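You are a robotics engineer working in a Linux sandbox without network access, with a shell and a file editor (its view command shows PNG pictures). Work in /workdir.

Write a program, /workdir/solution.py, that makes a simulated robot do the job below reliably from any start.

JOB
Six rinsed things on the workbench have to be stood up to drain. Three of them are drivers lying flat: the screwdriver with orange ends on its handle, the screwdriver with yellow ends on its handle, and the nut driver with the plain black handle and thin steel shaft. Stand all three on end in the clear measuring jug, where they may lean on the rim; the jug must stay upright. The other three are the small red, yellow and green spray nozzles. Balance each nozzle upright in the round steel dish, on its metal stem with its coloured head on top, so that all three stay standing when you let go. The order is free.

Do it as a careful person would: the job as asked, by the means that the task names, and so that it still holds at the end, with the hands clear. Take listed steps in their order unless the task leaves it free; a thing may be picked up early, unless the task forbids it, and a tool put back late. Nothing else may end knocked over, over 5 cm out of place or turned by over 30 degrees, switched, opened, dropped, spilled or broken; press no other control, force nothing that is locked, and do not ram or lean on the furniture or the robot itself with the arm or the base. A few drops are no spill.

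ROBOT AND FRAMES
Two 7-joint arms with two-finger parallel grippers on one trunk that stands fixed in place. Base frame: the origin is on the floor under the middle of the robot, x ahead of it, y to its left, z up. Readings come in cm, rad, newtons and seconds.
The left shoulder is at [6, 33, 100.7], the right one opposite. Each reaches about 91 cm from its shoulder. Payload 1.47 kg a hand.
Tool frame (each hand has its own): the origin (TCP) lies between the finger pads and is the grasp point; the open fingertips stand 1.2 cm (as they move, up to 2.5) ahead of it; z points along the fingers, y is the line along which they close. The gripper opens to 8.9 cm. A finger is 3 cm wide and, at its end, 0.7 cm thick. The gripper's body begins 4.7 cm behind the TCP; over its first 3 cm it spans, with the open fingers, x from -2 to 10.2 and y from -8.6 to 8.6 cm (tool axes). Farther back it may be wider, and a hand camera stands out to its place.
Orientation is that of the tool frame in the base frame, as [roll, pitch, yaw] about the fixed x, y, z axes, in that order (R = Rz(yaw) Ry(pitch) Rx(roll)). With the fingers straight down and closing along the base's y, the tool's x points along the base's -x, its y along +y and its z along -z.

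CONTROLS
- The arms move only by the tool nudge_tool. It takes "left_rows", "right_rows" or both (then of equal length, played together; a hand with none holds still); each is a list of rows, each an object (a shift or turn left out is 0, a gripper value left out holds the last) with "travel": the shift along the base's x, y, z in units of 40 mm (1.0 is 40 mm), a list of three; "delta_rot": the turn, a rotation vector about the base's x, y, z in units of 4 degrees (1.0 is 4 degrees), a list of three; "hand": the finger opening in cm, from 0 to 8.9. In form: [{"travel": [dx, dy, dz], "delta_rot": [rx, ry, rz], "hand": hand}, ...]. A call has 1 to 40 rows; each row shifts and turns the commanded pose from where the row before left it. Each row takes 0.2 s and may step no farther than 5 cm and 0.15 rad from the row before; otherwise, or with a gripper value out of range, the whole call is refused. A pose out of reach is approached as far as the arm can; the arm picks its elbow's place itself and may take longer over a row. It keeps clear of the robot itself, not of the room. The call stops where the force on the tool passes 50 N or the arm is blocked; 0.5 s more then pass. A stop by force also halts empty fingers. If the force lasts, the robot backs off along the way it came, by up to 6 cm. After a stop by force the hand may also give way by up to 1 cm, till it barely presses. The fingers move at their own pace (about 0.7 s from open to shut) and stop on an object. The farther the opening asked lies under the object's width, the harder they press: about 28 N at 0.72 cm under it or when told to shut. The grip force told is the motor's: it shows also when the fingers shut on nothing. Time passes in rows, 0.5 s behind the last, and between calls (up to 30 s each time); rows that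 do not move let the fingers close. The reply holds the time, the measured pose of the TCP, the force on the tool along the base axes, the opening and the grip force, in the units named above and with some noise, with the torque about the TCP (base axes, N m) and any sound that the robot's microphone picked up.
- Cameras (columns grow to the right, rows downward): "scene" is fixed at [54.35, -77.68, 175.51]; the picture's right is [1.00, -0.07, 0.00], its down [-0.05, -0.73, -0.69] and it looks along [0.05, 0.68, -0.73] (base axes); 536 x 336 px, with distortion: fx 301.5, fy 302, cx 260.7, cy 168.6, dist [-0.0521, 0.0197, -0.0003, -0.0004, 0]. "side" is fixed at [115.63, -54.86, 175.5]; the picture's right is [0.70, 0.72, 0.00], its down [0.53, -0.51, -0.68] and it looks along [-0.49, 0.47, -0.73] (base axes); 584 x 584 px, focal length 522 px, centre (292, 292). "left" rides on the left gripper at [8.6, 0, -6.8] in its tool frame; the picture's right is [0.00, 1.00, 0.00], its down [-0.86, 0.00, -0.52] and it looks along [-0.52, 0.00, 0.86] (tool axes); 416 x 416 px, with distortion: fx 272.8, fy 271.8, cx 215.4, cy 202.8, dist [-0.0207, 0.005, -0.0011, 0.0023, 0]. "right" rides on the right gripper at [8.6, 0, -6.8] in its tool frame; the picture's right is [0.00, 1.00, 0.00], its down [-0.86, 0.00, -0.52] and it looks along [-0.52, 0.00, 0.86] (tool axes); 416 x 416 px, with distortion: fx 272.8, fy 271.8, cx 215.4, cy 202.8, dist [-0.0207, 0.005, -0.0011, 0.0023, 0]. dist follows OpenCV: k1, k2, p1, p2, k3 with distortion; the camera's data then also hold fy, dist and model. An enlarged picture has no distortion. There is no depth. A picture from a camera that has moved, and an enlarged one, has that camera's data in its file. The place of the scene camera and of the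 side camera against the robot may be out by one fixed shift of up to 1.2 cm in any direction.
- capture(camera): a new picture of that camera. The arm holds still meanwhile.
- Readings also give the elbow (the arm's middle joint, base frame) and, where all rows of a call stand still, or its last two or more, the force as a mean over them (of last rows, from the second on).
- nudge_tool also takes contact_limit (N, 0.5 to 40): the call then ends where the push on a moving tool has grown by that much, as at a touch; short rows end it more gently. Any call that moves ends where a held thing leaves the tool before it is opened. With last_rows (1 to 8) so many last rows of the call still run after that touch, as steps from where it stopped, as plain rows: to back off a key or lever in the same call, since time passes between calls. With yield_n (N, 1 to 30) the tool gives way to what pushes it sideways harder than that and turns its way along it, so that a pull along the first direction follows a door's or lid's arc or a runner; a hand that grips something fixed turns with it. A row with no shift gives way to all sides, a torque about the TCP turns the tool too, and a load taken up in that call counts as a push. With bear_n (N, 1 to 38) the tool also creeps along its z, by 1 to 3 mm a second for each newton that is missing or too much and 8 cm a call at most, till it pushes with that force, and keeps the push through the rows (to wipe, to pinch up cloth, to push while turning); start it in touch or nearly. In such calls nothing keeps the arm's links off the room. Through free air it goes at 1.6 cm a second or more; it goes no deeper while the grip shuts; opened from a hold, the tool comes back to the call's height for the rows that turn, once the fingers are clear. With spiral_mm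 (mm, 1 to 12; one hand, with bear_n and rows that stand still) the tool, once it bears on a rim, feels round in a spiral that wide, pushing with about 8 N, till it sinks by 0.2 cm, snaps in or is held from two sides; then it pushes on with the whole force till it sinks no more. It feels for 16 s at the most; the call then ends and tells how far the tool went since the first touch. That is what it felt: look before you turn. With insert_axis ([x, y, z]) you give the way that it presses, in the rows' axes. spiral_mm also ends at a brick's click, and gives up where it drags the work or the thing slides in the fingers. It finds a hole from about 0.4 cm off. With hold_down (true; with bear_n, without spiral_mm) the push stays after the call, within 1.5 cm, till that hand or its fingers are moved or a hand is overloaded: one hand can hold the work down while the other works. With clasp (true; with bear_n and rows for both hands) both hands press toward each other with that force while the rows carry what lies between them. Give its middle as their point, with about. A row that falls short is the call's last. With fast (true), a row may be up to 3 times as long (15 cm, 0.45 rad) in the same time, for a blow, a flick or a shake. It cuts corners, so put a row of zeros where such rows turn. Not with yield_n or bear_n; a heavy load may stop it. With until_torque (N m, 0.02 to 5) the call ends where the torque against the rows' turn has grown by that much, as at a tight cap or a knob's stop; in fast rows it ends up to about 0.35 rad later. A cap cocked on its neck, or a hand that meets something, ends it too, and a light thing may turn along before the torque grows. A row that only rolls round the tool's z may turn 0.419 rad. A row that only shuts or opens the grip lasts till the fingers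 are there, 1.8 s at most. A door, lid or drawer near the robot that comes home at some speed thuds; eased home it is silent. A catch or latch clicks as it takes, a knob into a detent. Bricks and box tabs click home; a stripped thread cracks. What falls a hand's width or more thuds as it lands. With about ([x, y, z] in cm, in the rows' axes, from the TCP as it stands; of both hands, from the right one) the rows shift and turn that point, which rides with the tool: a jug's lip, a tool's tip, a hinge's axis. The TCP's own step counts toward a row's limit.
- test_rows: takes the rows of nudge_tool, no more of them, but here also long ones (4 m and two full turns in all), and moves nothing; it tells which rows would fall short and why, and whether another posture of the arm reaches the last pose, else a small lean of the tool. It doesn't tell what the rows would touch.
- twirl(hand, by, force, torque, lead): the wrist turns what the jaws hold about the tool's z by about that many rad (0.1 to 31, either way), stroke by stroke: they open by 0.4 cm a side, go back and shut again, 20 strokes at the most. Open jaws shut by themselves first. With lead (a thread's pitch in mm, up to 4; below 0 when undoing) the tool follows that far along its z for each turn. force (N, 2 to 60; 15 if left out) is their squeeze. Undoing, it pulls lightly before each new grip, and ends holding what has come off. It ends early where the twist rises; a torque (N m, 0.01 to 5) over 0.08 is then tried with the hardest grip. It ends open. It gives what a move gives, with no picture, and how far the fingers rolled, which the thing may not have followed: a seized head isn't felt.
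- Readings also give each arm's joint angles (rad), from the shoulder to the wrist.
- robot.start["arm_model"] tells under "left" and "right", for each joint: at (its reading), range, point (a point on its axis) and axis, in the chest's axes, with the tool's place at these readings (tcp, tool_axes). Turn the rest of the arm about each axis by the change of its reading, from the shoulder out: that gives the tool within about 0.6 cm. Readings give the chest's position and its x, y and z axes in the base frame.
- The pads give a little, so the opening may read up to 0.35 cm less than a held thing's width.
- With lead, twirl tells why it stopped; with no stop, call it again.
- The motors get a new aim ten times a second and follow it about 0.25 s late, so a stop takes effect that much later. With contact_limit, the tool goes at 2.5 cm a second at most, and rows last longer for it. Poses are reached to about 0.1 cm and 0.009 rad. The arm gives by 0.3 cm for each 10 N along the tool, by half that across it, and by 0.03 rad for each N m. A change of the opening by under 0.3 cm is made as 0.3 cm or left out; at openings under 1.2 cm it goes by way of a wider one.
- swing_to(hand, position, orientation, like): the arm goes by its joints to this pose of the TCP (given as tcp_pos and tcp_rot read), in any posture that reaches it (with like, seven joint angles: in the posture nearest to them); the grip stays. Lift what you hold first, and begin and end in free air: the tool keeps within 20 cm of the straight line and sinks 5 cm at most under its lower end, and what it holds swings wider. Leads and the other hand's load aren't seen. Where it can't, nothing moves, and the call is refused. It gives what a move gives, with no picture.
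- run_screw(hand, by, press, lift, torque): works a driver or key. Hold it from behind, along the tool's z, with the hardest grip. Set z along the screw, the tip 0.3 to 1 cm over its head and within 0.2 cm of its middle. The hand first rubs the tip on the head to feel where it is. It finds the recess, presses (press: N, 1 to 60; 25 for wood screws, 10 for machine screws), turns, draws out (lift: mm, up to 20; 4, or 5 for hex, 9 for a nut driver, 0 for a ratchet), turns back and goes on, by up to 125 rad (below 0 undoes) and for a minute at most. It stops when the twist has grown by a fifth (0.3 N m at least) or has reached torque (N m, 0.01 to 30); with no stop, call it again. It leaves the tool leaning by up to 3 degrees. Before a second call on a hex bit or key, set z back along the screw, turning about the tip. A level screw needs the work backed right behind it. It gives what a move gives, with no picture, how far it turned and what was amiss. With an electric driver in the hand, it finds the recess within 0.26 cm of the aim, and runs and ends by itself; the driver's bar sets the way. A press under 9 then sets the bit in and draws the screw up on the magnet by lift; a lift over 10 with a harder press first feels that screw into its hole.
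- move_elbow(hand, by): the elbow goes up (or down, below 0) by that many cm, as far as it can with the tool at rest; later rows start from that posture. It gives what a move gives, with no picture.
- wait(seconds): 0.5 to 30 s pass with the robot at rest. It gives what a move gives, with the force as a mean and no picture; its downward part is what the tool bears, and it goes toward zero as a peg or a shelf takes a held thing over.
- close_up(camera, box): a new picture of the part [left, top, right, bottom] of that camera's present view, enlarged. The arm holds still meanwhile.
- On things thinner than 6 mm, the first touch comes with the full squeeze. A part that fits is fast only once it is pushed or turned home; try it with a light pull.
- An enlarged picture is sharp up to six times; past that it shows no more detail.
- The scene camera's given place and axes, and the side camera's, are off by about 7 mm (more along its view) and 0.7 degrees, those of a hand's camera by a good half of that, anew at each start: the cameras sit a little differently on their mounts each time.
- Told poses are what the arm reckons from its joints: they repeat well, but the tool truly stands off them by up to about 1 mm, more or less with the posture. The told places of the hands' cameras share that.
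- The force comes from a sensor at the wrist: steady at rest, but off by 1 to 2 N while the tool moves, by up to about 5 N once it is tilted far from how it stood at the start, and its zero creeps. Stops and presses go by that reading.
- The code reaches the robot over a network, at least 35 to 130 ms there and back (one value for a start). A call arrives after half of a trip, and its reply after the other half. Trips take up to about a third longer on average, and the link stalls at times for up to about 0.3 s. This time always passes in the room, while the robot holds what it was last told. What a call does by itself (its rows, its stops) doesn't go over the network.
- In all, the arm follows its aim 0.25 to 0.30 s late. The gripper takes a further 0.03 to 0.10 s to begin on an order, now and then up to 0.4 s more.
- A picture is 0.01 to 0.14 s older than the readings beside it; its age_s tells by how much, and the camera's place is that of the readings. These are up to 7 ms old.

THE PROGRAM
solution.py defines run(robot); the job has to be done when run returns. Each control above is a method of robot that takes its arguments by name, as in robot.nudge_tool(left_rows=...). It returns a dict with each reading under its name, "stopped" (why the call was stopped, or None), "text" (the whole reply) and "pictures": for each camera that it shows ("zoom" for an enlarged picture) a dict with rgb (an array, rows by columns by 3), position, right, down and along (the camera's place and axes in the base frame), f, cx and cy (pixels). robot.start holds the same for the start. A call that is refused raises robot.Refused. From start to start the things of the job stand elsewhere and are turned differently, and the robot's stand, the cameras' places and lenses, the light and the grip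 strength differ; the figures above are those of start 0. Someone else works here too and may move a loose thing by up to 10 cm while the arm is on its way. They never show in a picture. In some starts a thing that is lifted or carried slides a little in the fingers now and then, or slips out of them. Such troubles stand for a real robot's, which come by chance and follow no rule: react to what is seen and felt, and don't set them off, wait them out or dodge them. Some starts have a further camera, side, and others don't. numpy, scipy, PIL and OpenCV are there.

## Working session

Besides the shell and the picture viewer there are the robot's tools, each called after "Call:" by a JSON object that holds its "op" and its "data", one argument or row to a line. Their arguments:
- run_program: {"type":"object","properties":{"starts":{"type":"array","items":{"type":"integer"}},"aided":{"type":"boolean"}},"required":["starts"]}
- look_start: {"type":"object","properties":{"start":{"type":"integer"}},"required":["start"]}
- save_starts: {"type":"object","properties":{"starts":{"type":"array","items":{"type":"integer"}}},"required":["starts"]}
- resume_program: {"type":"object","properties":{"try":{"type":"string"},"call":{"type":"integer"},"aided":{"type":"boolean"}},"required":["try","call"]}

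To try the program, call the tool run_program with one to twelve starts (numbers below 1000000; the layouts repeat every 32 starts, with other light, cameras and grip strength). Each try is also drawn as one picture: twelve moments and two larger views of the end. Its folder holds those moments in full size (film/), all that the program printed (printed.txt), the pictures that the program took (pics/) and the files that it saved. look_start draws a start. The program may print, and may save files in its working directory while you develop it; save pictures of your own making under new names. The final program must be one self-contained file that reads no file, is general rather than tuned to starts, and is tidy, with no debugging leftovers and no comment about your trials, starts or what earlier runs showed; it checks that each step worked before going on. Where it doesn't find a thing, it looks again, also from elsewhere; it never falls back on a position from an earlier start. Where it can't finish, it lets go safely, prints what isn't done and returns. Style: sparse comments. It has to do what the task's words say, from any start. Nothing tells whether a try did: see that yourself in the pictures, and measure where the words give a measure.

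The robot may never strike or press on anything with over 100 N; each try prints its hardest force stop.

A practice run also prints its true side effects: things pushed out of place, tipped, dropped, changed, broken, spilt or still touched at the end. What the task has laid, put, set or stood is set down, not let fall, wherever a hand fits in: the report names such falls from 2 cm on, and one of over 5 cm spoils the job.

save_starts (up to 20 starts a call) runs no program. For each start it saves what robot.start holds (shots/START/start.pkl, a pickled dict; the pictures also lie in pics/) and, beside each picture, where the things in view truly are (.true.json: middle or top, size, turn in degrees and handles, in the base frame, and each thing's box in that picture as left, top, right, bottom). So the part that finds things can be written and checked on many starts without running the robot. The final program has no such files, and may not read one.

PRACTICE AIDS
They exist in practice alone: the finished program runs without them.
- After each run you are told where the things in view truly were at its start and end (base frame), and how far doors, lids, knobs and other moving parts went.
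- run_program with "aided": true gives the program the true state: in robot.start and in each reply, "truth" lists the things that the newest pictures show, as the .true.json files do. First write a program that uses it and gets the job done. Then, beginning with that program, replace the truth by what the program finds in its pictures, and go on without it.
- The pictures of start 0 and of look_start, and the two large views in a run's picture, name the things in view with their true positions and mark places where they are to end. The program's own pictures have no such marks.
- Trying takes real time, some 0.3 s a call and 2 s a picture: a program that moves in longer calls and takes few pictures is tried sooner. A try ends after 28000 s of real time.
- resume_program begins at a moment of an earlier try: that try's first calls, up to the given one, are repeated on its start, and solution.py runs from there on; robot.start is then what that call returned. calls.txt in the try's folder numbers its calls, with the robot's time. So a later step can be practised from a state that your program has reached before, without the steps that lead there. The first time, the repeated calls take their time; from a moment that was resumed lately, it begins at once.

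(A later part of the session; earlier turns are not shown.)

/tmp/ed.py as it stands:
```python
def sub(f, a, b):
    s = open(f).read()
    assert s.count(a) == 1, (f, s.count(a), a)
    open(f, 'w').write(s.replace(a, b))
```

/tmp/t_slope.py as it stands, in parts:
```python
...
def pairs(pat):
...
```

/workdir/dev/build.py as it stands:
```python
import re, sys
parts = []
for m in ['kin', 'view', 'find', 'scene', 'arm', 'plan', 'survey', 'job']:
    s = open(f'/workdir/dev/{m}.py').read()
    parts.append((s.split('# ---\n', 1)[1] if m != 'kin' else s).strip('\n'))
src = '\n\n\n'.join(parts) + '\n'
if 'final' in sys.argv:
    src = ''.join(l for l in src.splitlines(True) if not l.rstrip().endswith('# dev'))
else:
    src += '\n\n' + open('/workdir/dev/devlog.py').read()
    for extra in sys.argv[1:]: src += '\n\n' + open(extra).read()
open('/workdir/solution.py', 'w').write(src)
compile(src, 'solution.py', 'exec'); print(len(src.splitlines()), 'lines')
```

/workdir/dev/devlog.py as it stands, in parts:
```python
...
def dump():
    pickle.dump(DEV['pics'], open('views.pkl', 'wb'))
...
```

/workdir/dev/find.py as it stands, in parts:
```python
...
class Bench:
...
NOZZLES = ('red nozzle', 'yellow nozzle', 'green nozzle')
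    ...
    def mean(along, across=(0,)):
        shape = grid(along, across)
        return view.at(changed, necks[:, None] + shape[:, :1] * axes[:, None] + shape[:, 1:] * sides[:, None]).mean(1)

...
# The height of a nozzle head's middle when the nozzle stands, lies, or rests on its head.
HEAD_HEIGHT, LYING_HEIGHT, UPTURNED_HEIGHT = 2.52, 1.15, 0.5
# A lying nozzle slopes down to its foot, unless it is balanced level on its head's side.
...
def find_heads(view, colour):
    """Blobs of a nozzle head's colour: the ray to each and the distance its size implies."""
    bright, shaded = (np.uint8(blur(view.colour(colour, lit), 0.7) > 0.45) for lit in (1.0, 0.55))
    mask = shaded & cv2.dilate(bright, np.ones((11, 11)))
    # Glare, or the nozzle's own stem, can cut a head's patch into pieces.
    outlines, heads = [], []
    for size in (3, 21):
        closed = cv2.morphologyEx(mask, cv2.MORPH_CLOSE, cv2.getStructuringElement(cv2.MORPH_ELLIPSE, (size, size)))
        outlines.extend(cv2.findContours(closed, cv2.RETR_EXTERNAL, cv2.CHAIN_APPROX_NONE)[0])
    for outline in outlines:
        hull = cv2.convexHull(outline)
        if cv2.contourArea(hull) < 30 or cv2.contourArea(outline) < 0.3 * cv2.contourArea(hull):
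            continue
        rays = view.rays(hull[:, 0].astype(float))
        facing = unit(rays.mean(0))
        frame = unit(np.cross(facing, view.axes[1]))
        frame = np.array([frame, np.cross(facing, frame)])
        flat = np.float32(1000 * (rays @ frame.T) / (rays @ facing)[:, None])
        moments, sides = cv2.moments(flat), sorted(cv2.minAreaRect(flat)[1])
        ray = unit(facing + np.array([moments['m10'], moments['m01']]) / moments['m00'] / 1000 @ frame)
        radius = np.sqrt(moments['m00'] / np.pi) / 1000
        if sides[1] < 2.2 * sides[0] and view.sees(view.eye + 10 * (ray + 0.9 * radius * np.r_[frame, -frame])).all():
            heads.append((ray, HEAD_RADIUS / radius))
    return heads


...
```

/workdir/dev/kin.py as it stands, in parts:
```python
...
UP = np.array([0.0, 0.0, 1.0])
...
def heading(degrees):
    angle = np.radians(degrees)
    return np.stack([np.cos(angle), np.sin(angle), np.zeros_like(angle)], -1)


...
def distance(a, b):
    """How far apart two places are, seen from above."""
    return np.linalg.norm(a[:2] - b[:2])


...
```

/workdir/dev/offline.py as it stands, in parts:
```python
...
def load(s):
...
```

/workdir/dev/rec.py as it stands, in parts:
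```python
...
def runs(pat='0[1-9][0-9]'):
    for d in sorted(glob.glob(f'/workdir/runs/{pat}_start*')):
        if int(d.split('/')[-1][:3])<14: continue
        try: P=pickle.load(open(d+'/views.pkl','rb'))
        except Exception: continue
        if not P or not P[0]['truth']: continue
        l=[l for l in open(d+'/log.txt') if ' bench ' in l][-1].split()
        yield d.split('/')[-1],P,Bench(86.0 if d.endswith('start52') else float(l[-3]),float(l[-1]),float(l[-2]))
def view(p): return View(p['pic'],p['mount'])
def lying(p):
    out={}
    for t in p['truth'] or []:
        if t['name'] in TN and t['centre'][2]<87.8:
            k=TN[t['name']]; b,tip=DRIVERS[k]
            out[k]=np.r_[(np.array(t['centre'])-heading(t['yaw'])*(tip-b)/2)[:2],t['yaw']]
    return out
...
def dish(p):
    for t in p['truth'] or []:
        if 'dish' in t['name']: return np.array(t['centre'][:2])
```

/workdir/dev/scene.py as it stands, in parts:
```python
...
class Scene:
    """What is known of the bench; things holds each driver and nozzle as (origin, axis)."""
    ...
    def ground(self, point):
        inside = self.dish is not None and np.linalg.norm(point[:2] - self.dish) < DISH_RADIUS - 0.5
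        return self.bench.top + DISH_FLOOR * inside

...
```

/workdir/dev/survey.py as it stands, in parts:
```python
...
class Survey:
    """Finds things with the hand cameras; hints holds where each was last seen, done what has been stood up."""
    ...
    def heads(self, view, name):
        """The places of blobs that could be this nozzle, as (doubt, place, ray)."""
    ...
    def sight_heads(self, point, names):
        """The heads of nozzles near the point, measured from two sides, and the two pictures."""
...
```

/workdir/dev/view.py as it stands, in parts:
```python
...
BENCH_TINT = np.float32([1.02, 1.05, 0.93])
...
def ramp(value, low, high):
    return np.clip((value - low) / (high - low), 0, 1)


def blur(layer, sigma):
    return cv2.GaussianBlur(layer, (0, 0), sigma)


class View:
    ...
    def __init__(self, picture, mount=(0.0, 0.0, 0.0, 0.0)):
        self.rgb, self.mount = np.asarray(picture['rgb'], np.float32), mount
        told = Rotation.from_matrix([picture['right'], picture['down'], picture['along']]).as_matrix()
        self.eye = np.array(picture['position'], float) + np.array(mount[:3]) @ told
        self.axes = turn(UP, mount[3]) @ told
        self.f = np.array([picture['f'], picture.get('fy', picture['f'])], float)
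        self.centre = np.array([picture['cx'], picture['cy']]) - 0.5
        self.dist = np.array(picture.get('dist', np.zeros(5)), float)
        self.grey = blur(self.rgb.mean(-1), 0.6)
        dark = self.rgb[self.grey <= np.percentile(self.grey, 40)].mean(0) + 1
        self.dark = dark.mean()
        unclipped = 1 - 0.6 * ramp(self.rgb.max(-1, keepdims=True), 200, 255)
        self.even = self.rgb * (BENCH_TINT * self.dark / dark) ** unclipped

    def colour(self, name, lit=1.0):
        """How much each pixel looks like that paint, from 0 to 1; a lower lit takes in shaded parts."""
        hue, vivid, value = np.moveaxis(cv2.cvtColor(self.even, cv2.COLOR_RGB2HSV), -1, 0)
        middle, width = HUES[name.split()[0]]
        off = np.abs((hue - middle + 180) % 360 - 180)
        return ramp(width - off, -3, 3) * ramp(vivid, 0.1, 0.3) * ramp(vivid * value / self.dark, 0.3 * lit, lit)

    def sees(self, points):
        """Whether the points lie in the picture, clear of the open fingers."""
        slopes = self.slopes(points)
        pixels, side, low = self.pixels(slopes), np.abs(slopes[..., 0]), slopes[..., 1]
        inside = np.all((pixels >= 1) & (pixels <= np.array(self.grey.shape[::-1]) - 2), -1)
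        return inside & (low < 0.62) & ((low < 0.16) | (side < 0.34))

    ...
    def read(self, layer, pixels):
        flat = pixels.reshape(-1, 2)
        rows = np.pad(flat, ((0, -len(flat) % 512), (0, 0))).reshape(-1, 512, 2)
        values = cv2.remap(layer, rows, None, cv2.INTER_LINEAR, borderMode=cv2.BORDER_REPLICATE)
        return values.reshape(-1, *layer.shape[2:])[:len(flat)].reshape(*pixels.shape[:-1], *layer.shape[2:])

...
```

View /tmp/a.png

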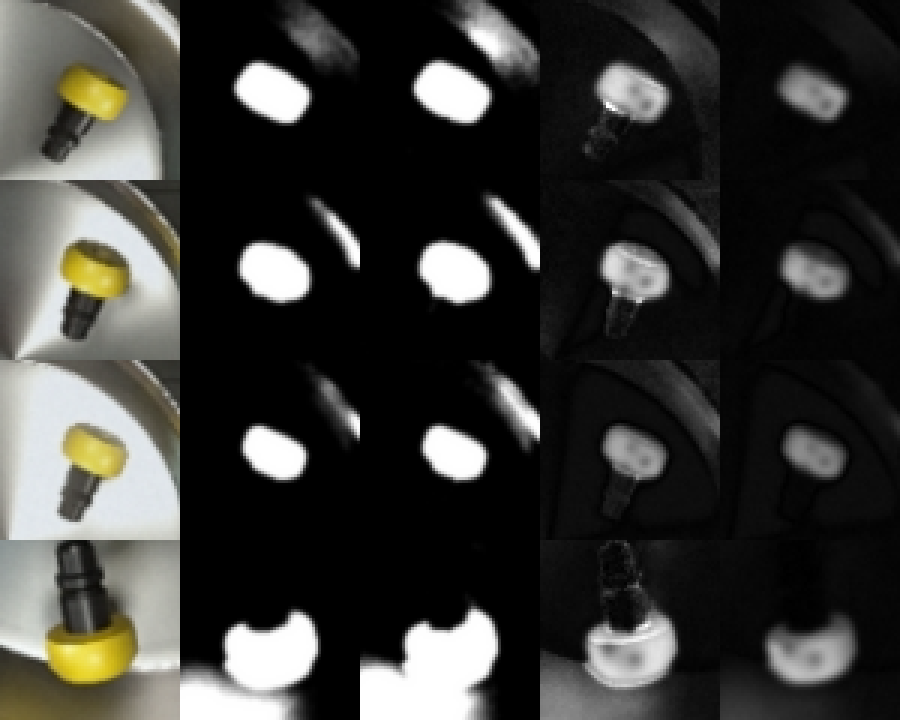

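```bash
cd /workdir/dev; cat /tmp/t_acc.py; cat /tmp/t_fp.py | head -30
```

```text
import sys; sys.path.insert(0,'/workdir/dev')
from rec import *
import survey
err=[];miss=[];fp=[]
for name,P,bench in runs():
    S=survey.Survey.__new__(survey.Survey); S.scene=survey.Scene(bench)
    for i,p in enumerate(P[:90]):
        if not p['tag'].startswith(('locate','inspect')) or i<4: continue
        v=view(p); d=dish(p); S.scene.dish=d
        if v.eye[2]>121: continue
        L=lying(p); S.scene.things={k:(np.r_[x[:2],87.55],heading(x[2])) for k,x in L.items()}
        T=[t for t in p['truth'] if t['name']=='spray nozzle']
        H=[min(h,key=lambda x:x[0]) for h in (S.heads(v,c) for c in NOZZLES) if h]
        for t in T:
            c=np.array(t['centre'])
            if not v.sees(c+np.array([[2,0,0],[-2,0,0],[0,2,0],[0,-2,0]])).all(): continue
            e=min([np.linalg.norm(np.cross(c-v.eye,h[2])) for h in H],default=9)
            if e>1.3: miss.append((name,i,t['tilt']))
            elif t['tilt']<3: err.append(min(np.linalg.norm(np.cross(c+[0,0,1.0]-v.eye,h[2])) for h in H))
print(len(err),np.percentile(err,[50,90,99,100]),len(miss),miss)
import sys; sys.path.insert(0,'/workdir/dev')
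from rec import *
import survey, types
n=0
for name,P,bench in runs():
    S=survey.Survey.__new__(survey.Survey); S.scene=survey.Scene(bench); fp=[]
    for i,p in enumerate(P[:70]):
        if not p['tag'].startswith(('prepare','locate','inspect')) or i<4: continue
        v=view(p); d=dish(p); S.scene.dish=d; n+=1
        L=lying(p); S.scene.things={k:(np.r_[x[:2],87.55],heading(x[2])) for k,x in L.items()}
        T=[np.array(t['centre']) for t in p['truth'] if t['name']=='spray nozzle' or t['name']=='flat screwdriver' and t['centre'][2]>90]
        for c in NOZZLES:
            for doubt,place,r in S.heads(v,c):
                if not T or min(np.linalg.norm(np.cross(t-v.eye,r)) for t in T)>2: fp.append((i,c[0],round(float(doubt),1),round(float(bench.depth(place))),round(float(distance(place,jug(p)))) if jug(p) is not None else None))
    print(name,len(fp),fp[:5])
print(n)
```

```bash
cd /workdir/dev; cat > /tmp/mk_pairs.py <<'EOF'
import sys; sys.path.insert(0,'/workdir/dev')
from rec import *
out=[];close=[]
for name,P,bench in runs():
    i=1
    while i<len(P):
        a,b=P[i-1],P[i]
        T=[t for t in b['truth'] or [] if t['name']=='spray nozzle' and t['centre'][2]<89.5]
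        odd=any(t['tilt']>5 for t in T)
        slim=lambda p:dict(pic=dict(p['pic'],rgb=np.uint8(p['pic']['rgb'])),mount=p['mount'],truth=p['truth'])
        if b['tag'].startswith('take') and 'nozzle' in b['tag'] and (odd or i%3==0): close.append((name,i,b['tag'].split()[1],slim(b),bench))
        if a['tag']==b['tag'] and ('nozzle' in a['tag'] and a['tag'].startswith('locate') or a['tag']=='inspect dish') and a['hand']==b['hand'] and 8<distance(view(a).eye,view(b).eye)<16 and view(a).eye[2]<119:
            if odd or i%3==0: out.append((name,i,slim(a),slim(b),bench))
            i+=1
        i+=1
pickle.dump((out,close),open('/tmp/pairs.pkl','wb')); print(len(out),len(close))
EOF
python /tmp/mk_pairs.py; ls -la /tmp/pairs.pkl
cat > /tmp/t_pairs.py <<'EOF'
import sys; sys.path.insert(0,'/workdir/dev')
from rec import *
import survey
survey.note=lambda *a:None
out,close=pickle.load(open('/tmp/pairs.pkl','rb'))
S=survey.Survey.__new__(survey.Survey); err={0:[],1:[],2:[]}; bad=[]
class A: side=1
def prep(p,bench):
    S.scene=survey.Scene(bench); S.scene.dish=dish(p); S.scene.things={k:(np.r_[x[:2],87.55],heading(x[2])) for k,x in lying(p).items()}
    return [t for t in p['truth'] if t['name']=='spray nozzle' and t['centre'][2]<89.5]
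S.by_reach=lambda p:[A]; S.record=lambda *a:None; S.nearby=lambda p:[]
for name,i,a,b,bench in out:
    T=prep(b,bench); V=[view(a),view(b)]; mid=(V[0].eye+V[1].eye)/2
    T=[t for t in T if distance(np.array(t['centre']),mid)<11 and all(v.sees(np.array(t['centre'])+np.array([[2,0,0],[-2,0,0],[0,2,0],[0,-2,0]])).all() for v in V)]
    if not T: continue
    it=iter(V); S.look_down=lambda *a:next(it)
    H=S.sight_heads(np.mean([t['centre'] for t in T],0),NOZZLES)[0]
    for t in T:
        c=np.array(t['centre']); k=0 if t['tilt']<5 else 2 if t['tilt']>170 else 1
        if np.linalg.norm(c-np.mean([t['centre'] for t in T],0))>7.5: continue
        h=min(H.values(),key=lambda h:np.linalg.norm(h-c),default=c+99)
        cls=np.abs(h[2]-S.scene.ground(h)-np.array([HEAD_HEIGHT,LYING_HEIGHT,UPTURNED_HEIGHT])).argmin()
        e=distance(h,c) if k!=1 else abs(distance(h,c)-0.95)
        if e>0.6 or cls!=k: bad.append((name[-8:],i,k,int(cls),round(float(e),1),round(float(h[2]-S.scene.ground(h)),2)))
        else: err[k].append((e,h[2]-S.scene.ground(h)))
for k in err: print(k,len(err[k]),np.percentile(np.array(err[k])[:,0],[50,90,100]),np.percentile(np.array(err[k])[:,1],[0,5,50,95,100]))
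print(len(bad),bad)
miss=[];E=[]
for name,i,col,p,bench in close:
    T=prep(p,bench); v=view(p); R=[h[2] for h in S.heads(v,col+' nozzle')]
    if not T: continue
    e=min([abs(np.linalg.norm(np.cross(np.array(t['centre'])+(0.97*UP*np.cos(np.radians(t['tilt'])))-v.eye,r))) for t in T for r in R],default=9)
    E.append(e)
    if e>1.25: miss.append((name[-8:],i,round(float(e),1)))
print(len(E),np.percentile(E,[25,50,75]),len(miss),miss)
EOF
python /tmp/t_pairs.py
```

```text
465 0
-rw-r--r-- 1 agent agent 485416613 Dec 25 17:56 /tmp/pairs.pkl
0 524 [0.16 0.24 0.34] [2.07 2.3  2.44 2.64 2.8 ]
1 218 [0.08 0.17 0.29] [0.88 0.98 1.16 1.43 1.54]
2 56 [0.2  0.31 0.33] [0.31 0.38 0.53 0.79 0.81]
5 [('_start36', 106, 2, 1, 0.3, 0.84), ('_start35', 53, 0, 1, 9.7, 1.18), ('start120', 58, 2, 1, 0.2, 0.85), ('start125', 90, 1, 2, 0.8, 0.31), ('start125', 102, 1, 2, 0.7, 0.21)]Traceback (most recent call last):
  File "/tmp/t_pairs.py", line 35, in <module>
    print(len(E),np.percentile(E,[25,50,75]),len(miss),miss)
                 ~~~~~~~~~~~~~^^^^^^^^^^^^^^
    return _quantile_unchecked(
        a, q, axis, out, overwrite_input, method, keepdims, weights)
    return _ureduce(a,
                    func=_quantile_ureduce_func,
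    ...<5 lines>...
                    overwrite_input=overwrite_input,
                    method=method)
    r = func(a, **kwargs)
    result = _quantile(arr,
                       quantiles=q,
    ...<2 lines>...
                       out=out,
                       weights=wgt)
    slices_having_nans = np.isnan(arr[-1, ...])
                                  ~~~^^^^^^^^^
IndexError: index -1 is out of bounds for axis 0 with size 0
```

```bash
cd /workdir/dev; python - <<'EOF'
s=open('/tmp/mk_pairs.py').read()
s=s.replace("            i+=1\n        i+=1","            P[i]=dict(P[i],tag='')\n        i+=1").replace("odd or i%3==0: out","odd or i%5==0: out")
open('/tmp/mk_pairs.py','w').write(s)
EOF
python /tmp/mk_pairs.py; python /tmp/t_pairs.py 2>&1 | tail -6
cat > /tmp/e4.py <<'EOF'
import sys; sys.path.insert(0,'/tmp')
from ed import sub
sub('view.py','''        self.even = self.rgb * (BENCH_TINT * self.dark / dark) ** unclipped
''','''        self.even = self.rgb * (BENCH_TINT * self.dark / dark) ** unclipped
        self.chroma = np.ptp(self.even, axis=-1) / self.dark
''')
sub('view.py','''        hue, vivid, value = np.moveaxis(cv2.cvtColor(self.even, cv2.COLOR_RGB2HSV), -1, 0)
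''','''        hue, vivid, _ = np.moveaxis(cv2.cvtColor(self.even, cv2.COLOR_RGB2HSV), -1, 0)
''')
sub('view.py',"ramp(vivid * value / self.dark, 0.3 * lit, lit)","ramp(self.chroma, 0.3 * lit, lit)")
sub('find.py','''    mask = shaded & cv2.dilate(bright, np.ones((11, 11)))
''','''    # A head's reflection in the steel dish is much paler than the head.
    chroma = blur(view.chroma, 1.0) * bright
    core = np.uint8(chroma > 0.45 * cv2.dilate(chroma, np.ones((61, 61))))
    mask = shaded & cv2.dilate(core, np.ones((11, 11)))
''')
sub('find.py',"2.52, 1.15, 0.5","2.52, 1.15, 0.56")
EOF
python /tmp/e4.py; python /tmp/t_pairs.py 2>&1 | tail -6
```

```text
406 143
0 417 [0.16 0.24 0.32] [2.18 2.3  2.43 2.64 2.8 ]
1 218 [0.08 0.17 0.29] [0.88 0.98 1.16 1.43 1.54]
2 56 [0.2  0.31 0.33] [0.31 0.38 0.53 0.79 0.81]
5 [('_start36', 106, 2, 1, 0.3, 0.84), ('_start35', 53, 0, 1, 9.7, 1.18), ('start120', 58, 2, 1, 0.2, 0.85), ('start125', 90, 1, 2, 0.8, 0.31), ('start125', 102, 1, 2, 0.7, 0.21)]
143 [0.13 0.54 0.84] 8 [('start105', 69, 1.5), ('start105', 93, 1.4), ('start120', 55, 9.0), ('start120', 61, 9.0), ('start125', 50, 1.4), ('start125', 97, 9.0), ('start125', 109, 9.0), ('start125', 115, 9.0)]
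0 417 [0.16 0.24 0.32] [2.18 2.3  2.43 2.64 2.8 ]
1 220 [0.08 0.17 0.29] [0.88 0.98 1.16 1.43 1.65]
2 58 [0.2  0.31 0.33] [0.31 0.37 0.52 0.8  0.85]
1 [('_start35', 53, 0, 1, 9.7, 1.18)]
143 [0.13 0.53 0.81] 2 [('start120', 55, 9.0), ('start120', 61, 9.0)]
```

```bash
cd /workdir; grep -B1 -A7 'HIGH PATH' runs/022_start132/log.txt | grep -v HELD | cut -c1-140; grep -h -B1 -A1 'SHORT' runs/022_start{102,127,133}/log.txt | grep -v '^--' | sed -E 's/ w [0-9].*//' | cut -c1-150
```

```text
 236.2 #93 == carry nut driver 1.13 [ 0.91 -0.41  0.05] [ 0.23 -0.2  -0.11  2.28 -0.54 -0.63  0.62]
 236.2 #93 HIGH PATH
 242.2 #94   l nudge [70.07 51.16 96.68] w 3.36 g 27.9 F [-0.2 -0.2 -1. ] T [10. -8.  0.]  
 242.2 #94 route 2 3.7
 245.6 #95   l nudge [65.05 38.16 98.66] w 3.36 g 28.3 F [-0.2 -0.1 -0.7] T [ 7. -8. -1.]  
 245.6 #95    off 0.04 [-0.29  0.46  0.25  1.38 -0.07  1.35  1.  ]
 252.1 #96   l nudge [ 59.6   16.69 128.48] w 3.36 g 28.3 F [ 2.2 -0.9 -2.6] T [-15. -16. -23.]  
 306.7 #115    off 2.37 [ 0.47  0.31 -0.02  1.05 -0.15  1.47  0.45]
 306.7 #115    SHORT True [-1.9  -0.67  1.63  1.03  0.7   1.59  0.07] [ 0.47  0.31 -0.02  1.05 -0.15  1.47  0.45]
 310.2 #116   l swing [ 61.88   9.54 121.11]
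 556.2 #253    off 2.41 [ 0.47  0.31 -0.02  1.05 -0.15  1.47  0.45]
 556.2 #253    SHORT True [-1.94 -0.56  1.84  1.03  0.51  1.54  0.14] [ 0.47  0.31 -0.02  1.05 -0.15  1.47  0.45]
 560.4 #254   l swing [ 61.8    9.5  121.14]
 230.3 #84    off 2.08 [ 0.93 -0.31 -0.05  2.23 -2.02  0.68  2.12]
 230.3 #84    SHORT True [-0.65 -0.93  1.18  2.41  0.06 -0.32  0.77] [ 0.93 -0.31 -0.05  2.23 -2.02  0.68  2.12]
 233.4 #85   r swing [ 47.89   3.57 121.47]
 324.8 #126    off 2.47 [-0.31  0.43  0.15  1.44  1.56  1.6  -1.86]
 324.8 #126    SHORT True [ 2.16 -1.46 -1.24  1.53 -0.12  0.87 -1.18] [-0.31  0.43  0.15  1.44  1.56  1.6  -1.86]
 328.4 #127   r swing [ 67.6  -19.88 121.94]
 233.5 #85    off 2.09 [ 0.95 -0.34 -0.04  2.26 -1.99  0.71  2.1 ]
 233.5 #85    SHORT True [-0.62 -0.96  1.17  2.43  0.1  -0.3   0.76] [ 0.95 -0.34 -0.04  2.26 -1.99  0.71  2.1 ]
 237.3 #86   r swing [ 46.92   3.18 121.37]
 336.9 #128    off 2.43 [-0.31  0.38  0.13  1.51  1.57  1.61 -1.88]
 336.9 #128    SHORT True [ 2.12 -1.5  -1.21  1.6  -0.17  0.84 -1.13] [-0.31  0.38  0.13  1.51  1.57  1.61 -1.88]
 340.9 #129   r swing [ 66.45 -20.53 121.83]
```

```bash
cd /workdir/dev; python build.py
```

```text
1761 lines
```

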